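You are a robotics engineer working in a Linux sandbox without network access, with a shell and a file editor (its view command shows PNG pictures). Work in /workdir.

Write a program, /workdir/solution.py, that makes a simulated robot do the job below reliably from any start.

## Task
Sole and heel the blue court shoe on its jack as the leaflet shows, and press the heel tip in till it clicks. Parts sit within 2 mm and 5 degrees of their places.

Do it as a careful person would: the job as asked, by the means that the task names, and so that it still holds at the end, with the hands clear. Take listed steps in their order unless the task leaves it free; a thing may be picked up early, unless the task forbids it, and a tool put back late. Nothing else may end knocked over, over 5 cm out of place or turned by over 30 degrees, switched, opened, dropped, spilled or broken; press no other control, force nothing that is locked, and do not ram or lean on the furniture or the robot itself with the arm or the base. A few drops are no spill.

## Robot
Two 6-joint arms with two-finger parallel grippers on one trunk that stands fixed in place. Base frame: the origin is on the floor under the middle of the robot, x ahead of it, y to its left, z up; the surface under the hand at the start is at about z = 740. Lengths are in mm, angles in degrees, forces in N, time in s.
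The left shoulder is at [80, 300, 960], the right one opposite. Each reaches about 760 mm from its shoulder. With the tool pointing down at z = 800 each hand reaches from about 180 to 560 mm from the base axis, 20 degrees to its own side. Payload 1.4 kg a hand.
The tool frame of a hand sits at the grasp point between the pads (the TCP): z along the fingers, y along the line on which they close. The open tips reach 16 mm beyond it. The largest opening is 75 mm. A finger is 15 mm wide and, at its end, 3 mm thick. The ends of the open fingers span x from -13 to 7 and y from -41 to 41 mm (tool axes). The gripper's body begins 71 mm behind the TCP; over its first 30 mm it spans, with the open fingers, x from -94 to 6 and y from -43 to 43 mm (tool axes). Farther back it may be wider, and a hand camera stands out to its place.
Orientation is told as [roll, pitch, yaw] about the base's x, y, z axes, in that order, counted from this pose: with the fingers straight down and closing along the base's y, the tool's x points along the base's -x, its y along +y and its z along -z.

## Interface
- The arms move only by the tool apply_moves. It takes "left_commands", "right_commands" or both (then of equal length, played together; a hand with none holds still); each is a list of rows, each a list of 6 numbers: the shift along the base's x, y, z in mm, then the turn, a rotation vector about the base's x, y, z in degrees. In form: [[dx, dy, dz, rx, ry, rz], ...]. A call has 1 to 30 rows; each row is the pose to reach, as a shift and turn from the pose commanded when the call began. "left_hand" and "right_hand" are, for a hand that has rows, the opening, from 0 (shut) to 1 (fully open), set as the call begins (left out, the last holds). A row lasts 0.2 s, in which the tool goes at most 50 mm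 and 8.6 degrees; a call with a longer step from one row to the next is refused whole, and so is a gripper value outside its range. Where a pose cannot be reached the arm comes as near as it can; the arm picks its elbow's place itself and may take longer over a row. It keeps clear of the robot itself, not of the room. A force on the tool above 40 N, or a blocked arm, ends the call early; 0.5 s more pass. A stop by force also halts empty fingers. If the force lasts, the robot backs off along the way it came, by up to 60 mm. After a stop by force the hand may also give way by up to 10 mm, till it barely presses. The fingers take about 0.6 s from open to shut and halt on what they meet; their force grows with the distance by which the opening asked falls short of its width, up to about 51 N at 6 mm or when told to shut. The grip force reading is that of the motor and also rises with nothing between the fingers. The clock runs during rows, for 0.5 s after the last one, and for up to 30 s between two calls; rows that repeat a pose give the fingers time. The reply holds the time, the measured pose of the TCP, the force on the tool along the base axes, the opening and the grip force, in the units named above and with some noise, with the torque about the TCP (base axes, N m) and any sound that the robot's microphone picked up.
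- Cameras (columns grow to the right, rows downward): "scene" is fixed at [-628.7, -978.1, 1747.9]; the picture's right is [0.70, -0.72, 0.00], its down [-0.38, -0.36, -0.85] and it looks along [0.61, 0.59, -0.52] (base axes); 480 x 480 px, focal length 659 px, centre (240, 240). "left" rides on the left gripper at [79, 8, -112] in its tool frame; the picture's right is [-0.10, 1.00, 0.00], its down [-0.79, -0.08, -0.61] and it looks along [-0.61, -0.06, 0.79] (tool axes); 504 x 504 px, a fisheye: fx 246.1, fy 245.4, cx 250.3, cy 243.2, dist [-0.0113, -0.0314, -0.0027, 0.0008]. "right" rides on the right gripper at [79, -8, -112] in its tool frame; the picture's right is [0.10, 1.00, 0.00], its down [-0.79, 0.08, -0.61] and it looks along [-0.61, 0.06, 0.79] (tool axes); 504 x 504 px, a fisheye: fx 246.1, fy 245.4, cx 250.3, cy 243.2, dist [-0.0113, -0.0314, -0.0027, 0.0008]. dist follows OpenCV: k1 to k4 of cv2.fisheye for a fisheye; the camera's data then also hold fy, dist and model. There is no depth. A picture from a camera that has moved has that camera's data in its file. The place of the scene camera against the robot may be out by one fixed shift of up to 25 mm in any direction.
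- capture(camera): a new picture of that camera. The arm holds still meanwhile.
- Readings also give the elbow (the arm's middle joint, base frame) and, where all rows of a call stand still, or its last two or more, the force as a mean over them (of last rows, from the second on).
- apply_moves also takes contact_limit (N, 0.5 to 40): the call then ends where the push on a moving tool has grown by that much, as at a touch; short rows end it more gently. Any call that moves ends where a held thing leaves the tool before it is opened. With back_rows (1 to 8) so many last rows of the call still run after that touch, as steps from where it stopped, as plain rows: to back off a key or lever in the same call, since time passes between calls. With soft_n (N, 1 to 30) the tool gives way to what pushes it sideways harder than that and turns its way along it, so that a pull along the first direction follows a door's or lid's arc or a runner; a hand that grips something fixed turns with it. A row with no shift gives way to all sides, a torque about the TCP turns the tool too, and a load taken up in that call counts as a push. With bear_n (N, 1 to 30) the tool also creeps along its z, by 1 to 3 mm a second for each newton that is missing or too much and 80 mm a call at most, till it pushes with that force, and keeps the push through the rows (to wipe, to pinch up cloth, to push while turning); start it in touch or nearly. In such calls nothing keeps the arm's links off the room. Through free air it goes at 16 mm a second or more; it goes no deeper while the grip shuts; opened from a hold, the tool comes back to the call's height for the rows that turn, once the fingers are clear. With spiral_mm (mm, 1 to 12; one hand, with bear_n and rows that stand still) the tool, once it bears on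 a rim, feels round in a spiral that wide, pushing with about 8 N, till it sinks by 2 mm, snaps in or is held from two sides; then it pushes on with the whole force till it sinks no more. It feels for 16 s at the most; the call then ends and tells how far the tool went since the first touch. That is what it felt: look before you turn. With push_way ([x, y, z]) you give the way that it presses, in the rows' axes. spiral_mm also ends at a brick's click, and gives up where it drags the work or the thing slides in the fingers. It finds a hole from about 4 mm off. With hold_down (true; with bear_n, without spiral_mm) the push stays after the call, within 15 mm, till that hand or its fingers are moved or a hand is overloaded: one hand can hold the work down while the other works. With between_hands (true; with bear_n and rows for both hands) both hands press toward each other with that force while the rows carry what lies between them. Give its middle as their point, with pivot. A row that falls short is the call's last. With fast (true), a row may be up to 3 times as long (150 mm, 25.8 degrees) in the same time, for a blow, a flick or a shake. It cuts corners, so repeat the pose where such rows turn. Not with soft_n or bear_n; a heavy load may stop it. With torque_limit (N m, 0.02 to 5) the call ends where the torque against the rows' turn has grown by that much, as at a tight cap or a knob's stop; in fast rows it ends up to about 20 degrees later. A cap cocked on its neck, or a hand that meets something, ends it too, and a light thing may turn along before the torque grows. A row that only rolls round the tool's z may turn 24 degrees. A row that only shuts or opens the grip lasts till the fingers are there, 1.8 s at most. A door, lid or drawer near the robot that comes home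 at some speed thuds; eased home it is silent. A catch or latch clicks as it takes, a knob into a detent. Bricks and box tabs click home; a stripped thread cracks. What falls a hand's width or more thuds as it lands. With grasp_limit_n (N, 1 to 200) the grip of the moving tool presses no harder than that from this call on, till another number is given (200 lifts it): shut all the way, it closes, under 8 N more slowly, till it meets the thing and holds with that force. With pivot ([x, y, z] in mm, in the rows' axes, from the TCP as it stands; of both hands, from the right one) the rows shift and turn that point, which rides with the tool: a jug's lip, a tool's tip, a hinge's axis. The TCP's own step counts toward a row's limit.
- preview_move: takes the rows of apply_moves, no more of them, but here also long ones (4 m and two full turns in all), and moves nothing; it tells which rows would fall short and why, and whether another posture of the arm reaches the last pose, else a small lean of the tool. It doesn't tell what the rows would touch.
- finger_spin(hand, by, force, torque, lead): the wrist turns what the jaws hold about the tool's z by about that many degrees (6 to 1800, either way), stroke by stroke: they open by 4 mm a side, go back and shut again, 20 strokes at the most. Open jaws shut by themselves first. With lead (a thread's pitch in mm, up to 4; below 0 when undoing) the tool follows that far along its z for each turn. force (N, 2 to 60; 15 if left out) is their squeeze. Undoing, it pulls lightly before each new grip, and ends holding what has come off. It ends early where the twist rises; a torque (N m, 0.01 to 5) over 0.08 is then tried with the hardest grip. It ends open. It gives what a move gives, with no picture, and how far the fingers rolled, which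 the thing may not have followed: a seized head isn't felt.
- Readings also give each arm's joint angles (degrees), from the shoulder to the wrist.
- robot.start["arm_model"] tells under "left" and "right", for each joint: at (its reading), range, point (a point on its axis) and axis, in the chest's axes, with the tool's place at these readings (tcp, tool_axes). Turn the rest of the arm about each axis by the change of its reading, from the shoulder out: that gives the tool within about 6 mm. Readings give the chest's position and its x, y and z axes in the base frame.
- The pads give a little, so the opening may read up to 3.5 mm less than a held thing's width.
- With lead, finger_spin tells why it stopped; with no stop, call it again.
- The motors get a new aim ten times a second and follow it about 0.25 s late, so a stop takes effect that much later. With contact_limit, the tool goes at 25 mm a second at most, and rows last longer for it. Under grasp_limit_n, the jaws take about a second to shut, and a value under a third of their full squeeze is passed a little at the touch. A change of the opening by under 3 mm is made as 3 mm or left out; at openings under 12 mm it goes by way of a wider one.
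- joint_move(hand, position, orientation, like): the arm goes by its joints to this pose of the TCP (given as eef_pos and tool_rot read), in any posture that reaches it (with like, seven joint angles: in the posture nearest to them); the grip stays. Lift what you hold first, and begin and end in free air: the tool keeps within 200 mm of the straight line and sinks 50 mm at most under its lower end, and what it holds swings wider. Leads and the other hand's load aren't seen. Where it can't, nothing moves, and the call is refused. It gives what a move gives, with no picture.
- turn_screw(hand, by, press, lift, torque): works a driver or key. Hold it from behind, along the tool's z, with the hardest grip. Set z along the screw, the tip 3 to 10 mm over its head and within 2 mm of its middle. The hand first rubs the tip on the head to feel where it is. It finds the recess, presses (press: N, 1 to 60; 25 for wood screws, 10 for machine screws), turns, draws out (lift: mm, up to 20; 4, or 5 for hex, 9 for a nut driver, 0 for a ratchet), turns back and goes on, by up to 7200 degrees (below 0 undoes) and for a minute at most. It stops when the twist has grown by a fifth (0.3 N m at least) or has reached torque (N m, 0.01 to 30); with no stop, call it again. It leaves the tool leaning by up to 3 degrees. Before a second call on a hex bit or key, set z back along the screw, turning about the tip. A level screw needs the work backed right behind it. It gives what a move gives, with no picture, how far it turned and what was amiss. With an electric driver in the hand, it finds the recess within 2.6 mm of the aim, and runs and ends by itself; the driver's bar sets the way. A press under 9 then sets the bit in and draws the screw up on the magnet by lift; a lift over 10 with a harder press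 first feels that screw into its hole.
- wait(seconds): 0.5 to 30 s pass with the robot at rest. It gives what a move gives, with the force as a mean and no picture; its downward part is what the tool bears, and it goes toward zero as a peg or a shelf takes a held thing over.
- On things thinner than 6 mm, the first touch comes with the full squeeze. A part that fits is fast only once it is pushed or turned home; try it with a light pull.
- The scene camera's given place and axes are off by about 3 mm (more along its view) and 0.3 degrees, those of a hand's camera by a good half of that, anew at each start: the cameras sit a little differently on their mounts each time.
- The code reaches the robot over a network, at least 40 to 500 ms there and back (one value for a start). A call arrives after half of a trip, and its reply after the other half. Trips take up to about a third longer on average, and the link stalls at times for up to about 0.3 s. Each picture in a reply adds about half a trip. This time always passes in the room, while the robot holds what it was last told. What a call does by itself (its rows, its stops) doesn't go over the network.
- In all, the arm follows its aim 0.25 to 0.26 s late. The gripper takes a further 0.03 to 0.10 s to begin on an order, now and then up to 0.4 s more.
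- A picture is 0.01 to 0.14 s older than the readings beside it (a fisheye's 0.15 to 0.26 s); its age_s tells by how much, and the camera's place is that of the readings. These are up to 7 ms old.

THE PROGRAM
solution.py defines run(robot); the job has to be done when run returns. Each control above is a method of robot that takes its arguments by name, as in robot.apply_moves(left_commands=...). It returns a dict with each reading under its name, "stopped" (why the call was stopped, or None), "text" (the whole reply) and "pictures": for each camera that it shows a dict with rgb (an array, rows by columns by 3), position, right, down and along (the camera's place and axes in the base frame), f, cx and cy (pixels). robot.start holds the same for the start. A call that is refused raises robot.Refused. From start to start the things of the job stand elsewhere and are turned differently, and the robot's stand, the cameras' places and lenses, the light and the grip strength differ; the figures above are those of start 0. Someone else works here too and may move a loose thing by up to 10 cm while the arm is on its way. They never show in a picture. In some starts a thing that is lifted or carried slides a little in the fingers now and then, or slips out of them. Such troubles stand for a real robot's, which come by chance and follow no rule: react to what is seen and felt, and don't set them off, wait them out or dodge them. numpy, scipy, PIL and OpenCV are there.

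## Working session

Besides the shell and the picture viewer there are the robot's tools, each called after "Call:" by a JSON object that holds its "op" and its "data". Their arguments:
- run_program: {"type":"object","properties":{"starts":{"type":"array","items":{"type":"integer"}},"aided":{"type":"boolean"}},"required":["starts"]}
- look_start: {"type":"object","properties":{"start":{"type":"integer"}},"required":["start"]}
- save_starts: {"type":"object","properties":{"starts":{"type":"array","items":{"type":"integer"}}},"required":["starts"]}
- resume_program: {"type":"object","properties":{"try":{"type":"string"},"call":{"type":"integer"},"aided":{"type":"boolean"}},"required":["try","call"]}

Start 0 reads:
clock: 0.0
left_eef_pos: [399.5, 300.9, 885.2]
left_tool_rot: [0.2, -0.6, -0.3]
left_wrist_force: [-0.4, 0.4, -0.1]
left_ft_torque: [0.0, 0.0, 0.01]
left_opening: 75.0
left_finger_force: 0.0
left_joint angles: [0.0, 26.7, 0.0, 93.2, 59.5, 90.2, -0.3]
left_elbow: [199.1, 300.0, 1196.0]
right_eef_pos: [395.3, -299.4, 884.5]
right_tool_rot: [0.5, 0.4, 0.1]
right_wrist_force: [-0.3, 0.6, -0.1]
right_ft_torque: [0.01, 0.01, -0.01]
right_opening: 75.0
right_finger_force: 0.0
right_joint angles: [-0.2, 26.8, 0.0, 93.4, 60.2, 89.5, -0.2]
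right_elbow: [199.0, -300.1, 1195.8]
chest position: [0.1, 0.3, 959.7]
chest axes: [[1.0, 0.0, 0.0], [0.0, 1.0, 0.0], [0.0, 0.0, 1.0]]
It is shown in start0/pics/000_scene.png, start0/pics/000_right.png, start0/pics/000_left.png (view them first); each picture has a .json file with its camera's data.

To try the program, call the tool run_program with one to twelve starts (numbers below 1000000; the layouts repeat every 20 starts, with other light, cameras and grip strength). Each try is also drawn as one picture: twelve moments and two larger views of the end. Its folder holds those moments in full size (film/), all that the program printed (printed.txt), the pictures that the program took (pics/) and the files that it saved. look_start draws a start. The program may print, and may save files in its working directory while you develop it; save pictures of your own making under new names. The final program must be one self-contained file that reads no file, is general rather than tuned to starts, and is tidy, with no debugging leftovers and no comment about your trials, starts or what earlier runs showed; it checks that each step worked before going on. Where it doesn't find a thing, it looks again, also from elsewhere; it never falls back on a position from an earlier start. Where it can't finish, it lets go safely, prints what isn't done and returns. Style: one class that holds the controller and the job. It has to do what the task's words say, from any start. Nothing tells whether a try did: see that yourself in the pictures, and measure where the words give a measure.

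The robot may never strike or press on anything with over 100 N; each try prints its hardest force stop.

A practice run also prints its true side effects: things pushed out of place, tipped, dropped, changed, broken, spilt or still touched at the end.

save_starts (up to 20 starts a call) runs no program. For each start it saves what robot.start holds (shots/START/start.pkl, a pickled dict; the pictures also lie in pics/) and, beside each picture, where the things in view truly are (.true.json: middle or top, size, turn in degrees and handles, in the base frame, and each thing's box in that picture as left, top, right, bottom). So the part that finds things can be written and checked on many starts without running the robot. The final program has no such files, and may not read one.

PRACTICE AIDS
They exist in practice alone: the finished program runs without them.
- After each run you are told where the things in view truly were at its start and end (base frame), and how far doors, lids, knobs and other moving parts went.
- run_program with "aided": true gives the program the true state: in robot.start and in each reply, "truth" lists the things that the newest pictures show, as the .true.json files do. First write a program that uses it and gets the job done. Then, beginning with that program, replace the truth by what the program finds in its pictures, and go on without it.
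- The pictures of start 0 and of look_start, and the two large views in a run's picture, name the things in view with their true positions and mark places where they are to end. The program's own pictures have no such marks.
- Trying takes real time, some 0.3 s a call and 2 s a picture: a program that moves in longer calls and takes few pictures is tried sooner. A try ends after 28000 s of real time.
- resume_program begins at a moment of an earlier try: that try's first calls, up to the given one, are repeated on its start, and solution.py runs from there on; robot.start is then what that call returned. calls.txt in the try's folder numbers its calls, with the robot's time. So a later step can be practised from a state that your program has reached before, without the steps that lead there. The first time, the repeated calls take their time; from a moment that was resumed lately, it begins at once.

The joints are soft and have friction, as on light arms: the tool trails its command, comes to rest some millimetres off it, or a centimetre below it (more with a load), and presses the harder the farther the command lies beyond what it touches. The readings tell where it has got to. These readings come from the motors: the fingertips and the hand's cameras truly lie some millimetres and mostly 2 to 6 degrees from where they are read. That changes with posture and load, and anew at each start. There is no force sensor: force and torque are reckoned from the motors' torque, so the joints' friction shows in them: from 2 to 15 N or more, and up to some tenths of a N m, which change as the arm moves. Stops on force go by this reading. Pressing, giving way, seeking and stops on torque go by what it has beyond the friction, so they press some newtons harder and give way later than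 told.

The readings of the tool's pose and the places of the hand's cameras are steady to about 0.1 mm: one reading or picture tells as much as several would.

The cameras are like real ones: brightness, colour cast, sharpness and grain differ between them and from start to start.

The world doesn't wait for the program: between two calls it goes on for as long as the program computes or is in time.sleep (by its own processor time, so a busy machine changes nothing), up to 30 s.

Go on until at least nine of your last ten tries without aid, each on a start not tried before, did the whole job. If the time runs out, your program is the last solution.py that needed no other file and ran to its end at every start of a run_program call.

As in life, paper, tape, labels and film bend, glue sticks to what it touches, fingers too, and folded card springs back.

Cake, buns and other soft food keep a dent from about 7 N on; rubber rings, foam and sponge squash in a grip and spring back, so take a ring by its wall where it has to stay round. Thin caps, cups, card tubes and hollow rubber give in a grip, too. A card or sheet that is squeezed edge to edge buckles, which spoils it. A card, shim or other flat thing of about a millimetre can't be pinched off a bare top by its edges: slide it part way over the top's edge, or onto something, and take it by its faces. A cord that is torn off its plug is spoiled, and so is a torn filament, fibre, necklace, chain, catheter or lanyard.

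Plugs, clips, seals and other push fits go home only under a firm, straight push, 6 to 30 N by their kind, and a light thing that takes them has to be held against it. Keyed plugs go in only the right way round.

```bash
cd /workdir; ls -laR . | head -50; cat start0/pics/*.json; nproc; free -g
```

```text
.:
total 16
drwxr-xr-x  4 agent agent 4096 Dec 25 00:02 .
drwxr-xr-x 22 root  root  4096 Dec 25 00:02 ..
drwxr-xr-x  2 agent agent 4096 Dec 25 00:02 pics
drwxr-xr-x  3 agent agent 4096 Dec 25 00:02 start0

./pics:
total 8
drwxr-xr-x 2 agent agent 4096 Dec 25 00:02 .
drwxr-xr-x 4 agent agent 4096 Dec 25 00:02 ..

./start0:
total 12
drwxr-xr-x 3 agent agent 4096 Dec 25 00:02 .
drwxr-xr-x 4 agent agent 4096 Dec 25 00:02 ..
drwxr-xr-x 2 agent agent 4096 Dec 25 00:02 pics

./start0/pics:
total 1060
drwxr-xr-x 2 agent agent   4096 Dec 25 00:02 .
drwxr-xr-x 3 agent agent   4096 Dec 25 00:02 ..
-rw-r--r-- 1 agent agent    272 Jan  1  1970 000_left.json
-rw-r--r-- 1 agent agent 366787 Jan  1  1970 000_left.png
-rw-r--r-- 1 agent agent    270 Jan  1  1970 000_right.json
-rw-r--r-- 1 agent agent 340504 Jan  1  1970 000_right.png
-rw-r--r-- 1 agent agent    197 Jan  1  1970 000_scene.json
-rw-r--r-- 1 agent agent 350554 Jan  1  1970 000_scene.png
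{"position": [318.0, 308.2, 996.1], "right": [0.1007, 0.9949, 0.0052], "down": [0.7803, -0.0823, 0.62], "along": [0.6172, -0.0584, -0.7846], "f": 246.1, "cx": 250.3, "cy": 243.2, "fy": 245.4, "dist": [-0.0113, -0.0314, -0.0027, 0.0008], "model": "fisheye", "age_s": 0.177}{"position": [317.3, -308.3, 998.0], "right": [-0.1, 0.9949, 0.0095], "down": [0.7914, 0.0738, 0.6068], "along": [0.6031, 0.0682, -0.7948], "f": 246.1, "cx": 250.3, "cy": 243.2, "fy": 245.4, "dist": [-0.0113, -0.0314, -0.0027, 0.0008], "model": "fisheye", "age_s": 0.25}{"position": [-628.7, -978.1, 1747.9], "right": [0.6963, -0.7178, 0.0], "down": [-0.3752, -0.364, -0.8525], "along": [0.6119, 0.5936, -0.5228], "f": 659.4, "cx": 240.0, "cy": 240.0, "age_s": 0.066}2
               total        used        free      shared  buff/cache   available
Mem:               3           0           3           0           0           3
Swap:              0           0           0
```

View /workdir/start0/pics/000_scene.png

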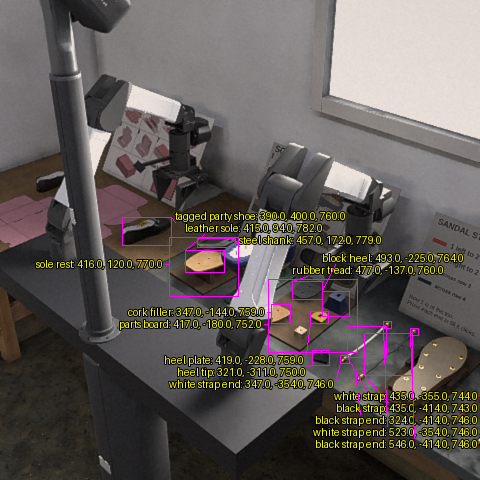

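View /workdir/start0/pics/000_right.png

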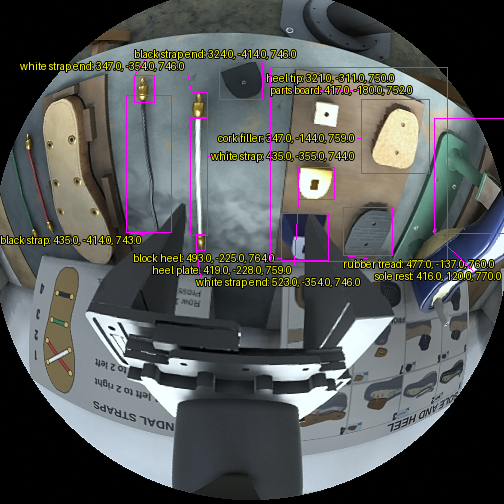

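View /workdir/start0/pics/000_left.png

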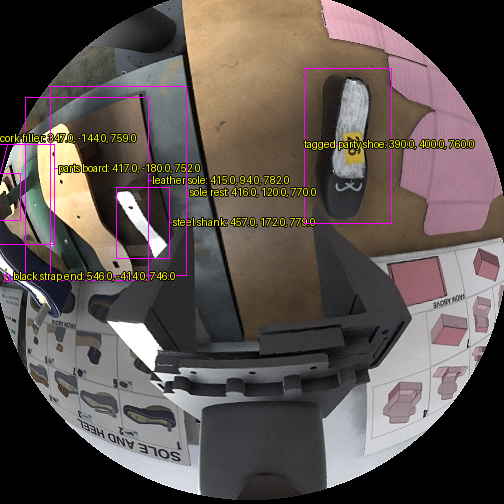

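Call:
{"op": "save_starts", "data": {"starts": [0,1,2,3,4,5,6,7,8,9,10,11,12,13,14,15,16,17,18,19]}}

```text
shots/0: start.pkl, pics/000_scene.true.json, pics/000_right.true.json, pics/000_left.true.json
shots/1: start.pkl, pics/000_scene.true.json, pics/000_right.true.json, pics/000_left.true.json
shots/2: start.pkl, pics/000_scene.true.json, pics/000_right.true.json, pics/000_left.true.json
shots/3: start.pkl, pics/000_scene.true.json, pics/000_right.true.json, pics/000_left.true.json
shots/4: start.pkl, pics/000_scene.true.json, pics/000_right.true.json, pics/000_left.true.json
shots/5: start.pkl, pics/000_scene.true.json, pics/000_right.true.json, pics/000_left.true.json
shots/6: start.pkl, pics/000_scene.true.json, pics/000_right.true.json, pics/000_left.true.json
shots/7: start.pkl, pics/000_scene.true.json, pics/000_right.true.json, pics/000_left.true.json
shots/8: start.pkl, pics/000_scene.true.json, pics/000_right.true.json, pics/000_left.true.json
shots/9: start.pkl, pics/000_scene.true.json, pics/000_right.true.json, pics/000_left.true.json
shots/10: start.pkl, pics/000_scene.true.json, pics/000_right.true.json, pics/000_left.true.json
shots/11: start.pkl, pics/000_scene.true.json, pics/000_right.true.json, pics/000_left.true.json
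shots/12: start.pkl, pics/000_scene.true.json, pics/000_right.true.json, pics/000_left.true.json
shots/13: start.pkl, pics/000_scene.true.json, pics/000_right.true.json, pics/000_left.true.json
shots/14: start.pkl, pics/000_scene.true.json, pics/000_right.true.json, pics/000_left.true.json
shots/15: start.pkl, pics/000_scene.true.json, pics/000_right.true.json, pics/000_left.true.json
shots/16: start.pkl, pics/000_scene.true.json, pics/000_right.true.json, pics/000_left.true.json
shots/17: start.pkl, pics/000_scene.true.json, pics/000_right.true.json, pics/000_left.true.json
shots/18: start.pkl, pics/000_scene.true.json, pics/000_right.true.json, pics/000_left.true.json
shots/19: start.pkl, pics/000_scene.true.json, pics/000_right.true.json, pics/000_left.true.json
```

Call:
{"op": "look_start", "data": {"start": 1}}

```text
clock: 0.0
left_eef_pos: [397.1, 299.7, 885.3]
left_tool_rot: [0.4, 0.0, -0.6]
left_wrist_force: [0.3, -0.1, -0.2]
left_ft_torque: [-0.04, -0.02, -0.01]
left_opening: 75.0
left_finger_force: 0.0
left_joint angles: [0.3, 26.7, 0.0, 93.2, 60.1, 90.4, -0.3]
left_elbow: [199.1, 298.9, 1195.8]
right_eef_pos: [398.3, -302.7, 884.7]
right_tool_rot: [-0.3, -0.3, 0.0]
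right_wrist_force: [1.1, -0.9, -0.4]
right_ft_torque: [-0.02, 0.02, 0.04]
right_opening: 75.0
right_finger_force: 0.0
right_joint angles: [-0.3, 26.7, 0.0, 93.3, 59.7, 90.3, -0.3]
right_elbow: [199.1, -301.1, 1195.9]
chest position: [-0.1, 0.2, 960.0]
chest axes: [[1.0, 0.0, 0.0], [0.0, 1.0, 0.0], [0.0, 0.0, 1.0]]
pictures: runs/002_start1/pics/000_scene.png, runs/002_start1/pics/000_right.png, runs/002_start1/pics/000_left.png
```

```bash
cd /workdir; ls -R shots/0 runs; cat shots/0/pics/000_scene.true.json; echo; cat shots/0/pics/000_right.true.json; echo; python3 -c "
import pickle
d=pickle.load(open('shots/0/start.pkl','rb'))
for k,v in d.items():
    if k=='pictures':
        for c,p in v.items(): print(c,{a:(b if a!='rgb' else b.shape) for a,b in p.items()})
    else: print(k,v)
"; python3 -V; pip list 2>/dev/null
```

```text
runs:
002_start1

runs/002_start1:
pics

runs/002_start1/pics:
000_left.json
000_left.png
000_right.json
000_right.png
000_scene.json
000_scene.png

shots/0:
pics
start.pkl

shots/0/pics:
000_left.json
000_left.png
000_left.true.json
000_right.json
000_right.png
000_right.true.json
000_scene.json
000_scene.png
000_scene.true.json
{"time_s": 0.0, "things": [{"name": "steel shank", "centre": [457.0, 172.0, 779.0], "size": [131.0, 25.0, 39.0], "yaw": 178.0, "tilt": 0, "foot_top_z": [760.0, 799.0], "box": [197, 238, 235, 247]}, {"name": "leather sole", "centre": [415.0, 94.0, 782.0], "size": [237.0, 84.0, 44.0], "yaw": 178.0, "tilt": 0, "foot_top_z": [760.0, 804.0], "box": [185, 250, 224, 272]}, {"name": "cork filler", "centre": [347.0, -144.0, 759.0], "size": [69.0, 58.0, 2.0], "yaw": -177.0, "tilt": 0, "foot_top_z": [758.0, 760.0], "box": [271, 304, 290, 323]}, {"name": "rubber tread", "centre": [477.0, -137.0, 760.0], "size": [73.0, 59.0, 4.0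], "yaw": -177.0, "tilt": 0, "foot_top_z": [758.0, 761.0], "box": [292, 281, 322, 299]}, {"name": "block heel", "centre": [493.0, -225.0, 764.0], "size": [56.0, 56.0, 32.0], "yaw": -177.0, "tilt": 0, "foot_top_z": [748.0, 780.0], "box": [322, 291, 349, 316]}, {"name": "heel plate", "centre": [419.0, -228.0, 759.0], "size": [35.0, 36.0, 3.0], "yaw": -177.0, "tilt": 0, "foot_top_z": [758.0, 761.0], "box": [310, 311, 328, 323]}, {"name": "heel tip", "centre": [321.0, -311.0, 750.0], "size": [35.0, 35.0, 20.0], "yaw": -155.0, "tilt": 180, "foot_top_z": [740.0, 760.0], "box": [312, 350, 329, 365]}, {"name": "white strap end", "centre": [347.0, -354.0, 746.0], "size": [12.0, 12.0, 26.0], "yaw": -90.0, "tilt": 90, "foot_top_z": [739.0, 753.0], "box": [340, 355, 349, 363]}, {"name": "white strap", "centre": [435.0, -355.0, 744.0], "corners": [[360.0, -354.0, 746.0], [360.0, -354.0, 746.0], [510.0, -354.0, 746.0], [510.0, -354.0, 746.0]], "top_z": 746.0, "box": [347, 326, 386, 357]}, {"name": "tagged party shoe", "centre": [390.0, 400.0, 760.0], "size": [167.0, 60.0, 40.0], "yaw": -2.0, "tilt": 0, "foot_top_z": [740.0, 780.0], "box": [122, 217, 171, 245]}, {"name": "parts board", "centre": [417.0, -180.0, 752.0], "size": [156.0, 240.0, 24.0], "yaw": -87.0, "tilt": 0, "foot_top_z": [740.0, 764.0], "box": [268, 279, 357, 352]}, {"name": "black strap", "centre": [435.0, -414.0, 743.0], "corners": [[337.0, -414.0, 746.0], [337.0, -414.0, 746.0], [533.0, -414.0, 746.0], [533.0, -414.0, 746.0]], "top_z": 746.0, "box": [364, 333, 412, 375]}, {"name": "black strap end", "centre": [324.0, -414.0, 746.0], "size": [12.0, 12.0, 26.0], "yaw": -90.0, "tilt": 90, "foot_top_z": [739.0, 753.0], "box": [356, 373, 365, 381]}, {"name": "white strap end", "centre": [523.0, -354.0, 746.0], "size": [12.0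, 12.0, 26.0], "yaw": -90.0, "tilt": 90, "foot_top_z": [739.0, 753.0], "box": [383, 321, 391, 328]}, {"name": "sole rest", "centre": [416.0, 120.0, 770.0], "size": [240.0, 140.0, 60.0], "yaw": 178.0, "tilt": 0, "foot_top_z": [740.0, 800.0], "box": [169, 237, 238, 296]}, {"name": "black strap end", "centre": [546.0, -414.0, 746.0], "size": [12.0, 12.0, 26.0], "yaw": -90.0, "tilt": 90, "foot_top_z": [739.0, 753.0], "box": [410, 328, 418, 335]}]}
{"time_s": 0.0, "things": [{"name": "steel shank", "centre": [457.0, 172.0, 779.0], "size": [131.0, 25.0, 39.0], "yaw": 178.0, "tilt": 0, "foot_top_z": [760.0, 799.0]}, {"name": "leather sole", "centre": [415.0, 94.0, 782.0], "size": [237.0, 84.0, 44.0], "yaw": 178.0, "tilt": 0, "foot_top_z": [760.0, 804.0]}, {"name": "cork filler", "centre": [347.0, -144.0, 759.0], "size": [69.0, 58.0, 2.0], "yaw": -177.0, "tilt": 0, "foot_top_z": [758.0, 760.0], "box": [361, 99, 429, 173]}, {"name": "rubber tread", "centre": [477.0, -137.0, 760.0], "size": [73.0, 59.0, 4.0], "yaw": -177.0, "tilt": 0, "foot_top_z": [758.0, 761.0], "box": [343, 207, 392, 255]}, {"name": "block heel", "centre": [493.0, -225.0, 764.0], "size": [56.0, 56.0, 32.0], "yaw": -177.0, "tilt": 0, "foot_top_z": [748.0, 780.0], "box": [281, 213, 328, 260]}, {"name": "heel plate", "centre": [419.0, -228.0, 759.0], "size": [35.0, 36.0, 3.0], "yaw": -177.0, "tilt": 0, "foot_top_z": [758.0, 761.0], "box": [298, 167, 334, 199]}, {"name": "heel tip", "centre": [321.0, -311.0, 750.0], "size": [35.0, 35.0, 20.0], "yaw": -155.0, "tilt": 180, "foot_top_z": [740.0, 760.0], "box": [219, 61, 262, 99]}, {"name": "white strap end", "centre": [347.0, -354.0, 746.0], "size": [12.0, 12.0, 26.0], "yaw": -90.0, "tilt": 90, "foot_top_z": [739.0, 753.0], "box": [191, 92, 207, 118]}, {"name": "white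 strap", "centre": [435.0, -355.0, 744.0], "corners": [[360.0, -354.0, 746.0], [360.0, -354.0, 746.0], [510.0, -354.0, 746.0], [510.0, -354.0, 746.0]], "top_z": 746.0, "box": [190, 117, 207, 235]}, {"name": "tagged party shoe", "centre": [390.0, 400.0, 760.0], "size": [167.0, 60.0, 40.0], "yaw": -2.0, "tilt": 0, "foot_top_z": [740.0, 780.0]}, {"name": "parts board", "centre": [417.0, -180.0, 752.0], "size": [156.0, 240.0, 24.0], "yaw": -87.0, "tilt": 0, "foot_top_z": [740.0, 764.0], "box": [270, 67, 447, 261]}, {"name": "black strap", "centre": [435.0, -414.0, 743.0], "corners": [[337.0, -414.0, 746.0], [337.0, -414.0, 746.0], [533.0, -414.0, 746.0], [533.0, -414.0, 746.0]], "top_z": 746.0, "box": [126, 95, 171, 232]}, {"name": "black strap end", "centre": [324.0, -414.0, 746.0], "size": [12.0, 12.0, 26.0], "yaw": -90.0, "tilt": 90, "foot_top_z": [739.0, 753.0], "box": [134, 75, 154, 102]}, {"name": "white strap end", "centre": [523.0, -354.0, 746.0], "size": [12.0, 12.0, 26.0], "yaw": -90.0, "tilt": 90, "foot_top_z": [739.0, 753.0], "box": [196, 234, 205, 250]}, {"name": "sole rest", "centre": [416.0, 120.0, 770.0], "size": [240.0, 140.0, 60.0], "yaw": 178.0, "tilt": 0, "foot_top_z": [740.0, 800.0], "box": [434, 118, 510, 233]}, {"name": "black strap end", "centre": [546.0, -414.0, 746.0], "size": [12.0, 12.0, 26.0], "yaw": -90.0, "tilt": 90, "foot_top_z": [739.0, 753.0]}]}
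stopped None
text clock: 0.0
left_eef_pos: [399.5, 300.9, 885.2]
left_tool_rot: [0.2, -0.6, -0.3]
left_wrist_force: [-0.4, 0.4, -0.1]
left_ft_torque: [0.0, 0.0, 0.01]
left_opening: 75.0
left_finger_force: 0.0
left_joint angles: [0.0, 26.7, 0.0, 93.2, 59.5, 90.2, -0.3]
left_elbow: [199.1, 300.0, 1196.0]
right_eef_pos: [395.3, -299.4, 884.5]
right_tool_rot: [0.5, 0.4, 0.1]
right_wrist_force: [-0.3, 0.6, -0.1]
right_ft_torque: [0.01, 0.01, -0.01]
right_opening: 75.0
right_finger_force: 0.0
right_joint angles: [-0.2, 26.8, 0.0, 93.4, 60.2, 89.5, -0.2]
right_elbow: [199.0, -300.1, 1195.8]
chest position: [0.1, 0.3, 959.7]
chest axes: [[1.0, 0.0, 0.0], [0.0, 1.0, 0.0], [0.0, 0.0, 1.0]]
clock 0.0
left_eef_pos [399.5, 300.9, 885.2]
left_tool_rot [0.2, -0.6, -0.3]
left_wrist_force [-0.4, 0.4, -0.1]
left_ft_torque [0.0, 0.0, 0.01]
left_opening 75.0
left_finger_force 0.0
left_joint angles [0.0, 26.7, 0.0, 93.2, 59.5, 90.2, -0.3]
left_elbow [199.1, 300.0, 1196.0]
right_eef_pos [395.3, -299.4, 884.5]
right_tool_rot [0.5, 0.4, 0.1]
right_wrist_force [-0.3, 0.6, -0.1]
right_ft_torque [0.01, 0.01, -0.01]
right_opening 75.0
right_finger_force 0.0
right_joint angles [-0.2, 26.8, 0.0, 93.4, 60.2, 89.5, -0.2]
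right_elbow [199.0, -300.1, 1195.8]
chest position [0.1, 0.3, 959.7]
chest axes [[1.0, 0.0, 0.0], [0.0, 1.0, 0.0], [0.0, 0.0, 1.0]]
scene {'position': array([-628.7, -978.1, 1747.9]), 'right': array([ 0.6963, -0.7178,  0.    ]), 'down': array([-0.3752, -0.364 , -0.8525]), 'along': array([ 0.6119,  0.5936, -0.5228]), 'f': 659.4, 'cx': 240.0, 'cy': 240.0, 'age_s': 0.066, 'rgb': (480, 480, 3)}
right {'position': array([ 317.3, -308.3,  998. ]), 'right': array([-0.1   ,  0.9949,  0.0095]), 'down': array([0.7914, 0.0738, 0.6068]), 'along': array([ 0.6031,  0.0682, -0.7948]), 'f': 246.1, 'cx': 250.3, 'cy': 243.2, 'fy': 245.4, 'dist': array([-0.0113, -0.0314, -0.0027,  0.0008]), 'model': 'fisheye', 'age_s': 0.25, 'rgb': (504, 504, 3)}
left {'position': array([318. , 308.2, 996.1]), 'right': array([0.1007, 0.9949, 0.0052]), 'down': array([ 0.7803, -0.0823,  0.62  ]), 'along': array([ 0.6172, -0.0584, -0.7846]), 'f': 246.1, 'cx': 250.3, 'cy': 243.2, 'fy': 245.4, 'dist': array([-0.0113, -0.0314, -0.0027,  0.0008]), 'model': 'fisheye', 'age_s': 0.177, 'rgb': (504, 504, 3)}
arm_model {'left': {'at': [0.0, 26.68, 0.0, 93.17, 59.52, 90.24, -0.26], 'range': [[-148.0, 173.0], [-88.0, 118.0], [0.0, 0.0], [2.0, 175.0], [-88.0, 88.0], [2.0, 178.0], [-118.0, 118.0]], 'point': [[60.0, 300.0, -40.9], [80.0, 300.0, 0.0], [80.0, 300.0, 0.0], [198.5, 300.0, 235.9], [440.9, 300.0, 166.0], [481.2, 300.0, 92.4], [442.1, 300.2, 56.7]], 'axis': [[0.0, 0.0, -1.0], [-0.0001, 1.0, 0.0], [0.0, 0.0, 0.0], [-0.0001, 1.0, 0.0], [-0.0001, 1.0, 0.0], [0.9999, 0.0001, 0.011], [-0.011, -0.0042, 0.9999]], 'slides': [False, False, False, False, False, False, False], 'tcp': [399.5, 300.9, -74.8], 'tool_axes': [[-0.9999, 0.0045, -0.011], [0.0044, 1.0, 0.0042], [0.011, 0.0042, -0.9999]]}, 'right': {'at': [-0.16, 26.77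, 0.0, 93.41, 60.23, 89.5, -0.22], 'range': [[-148.0, 173.0], [-88.0, 118.0], [0.0, 0.0], [2.0, 175.0], [-88.0, 88.0], [2.0, 178.0], [-118.0, 118.0]], 'point': [[60.0, -300.0, -40.9], [80.0, -300.0, 0.0], [80.0, -300.0, 0.0], [198.9, -300.4, 235.7], [440.9, -301.0, 164.4], [479.8, -301.2, 90.2], [440.1, -300.8, 55.1]], 'axis': [[0.0, 0.0, 1.0], [0.0028, 1.0, 0.0], [0.0, 0.0, 0.0], [0.0028, 1.0, 0.0], [0.0028, 1.0, 0.0], [-1.0, 0.0028, 0.007], [-0.007, 0.0088, -0.9999]], 'slides': [False, False, False, False, False, False, False], 'tcp': [395.2, -299.6, -75.5], 'tool_axes': [[-1.0, -0.0011, 0.007], [-0.001, 1.0, 0.0088], [-0.007, 0.0088, -0.9999]]}}
Python 3.13.15
```

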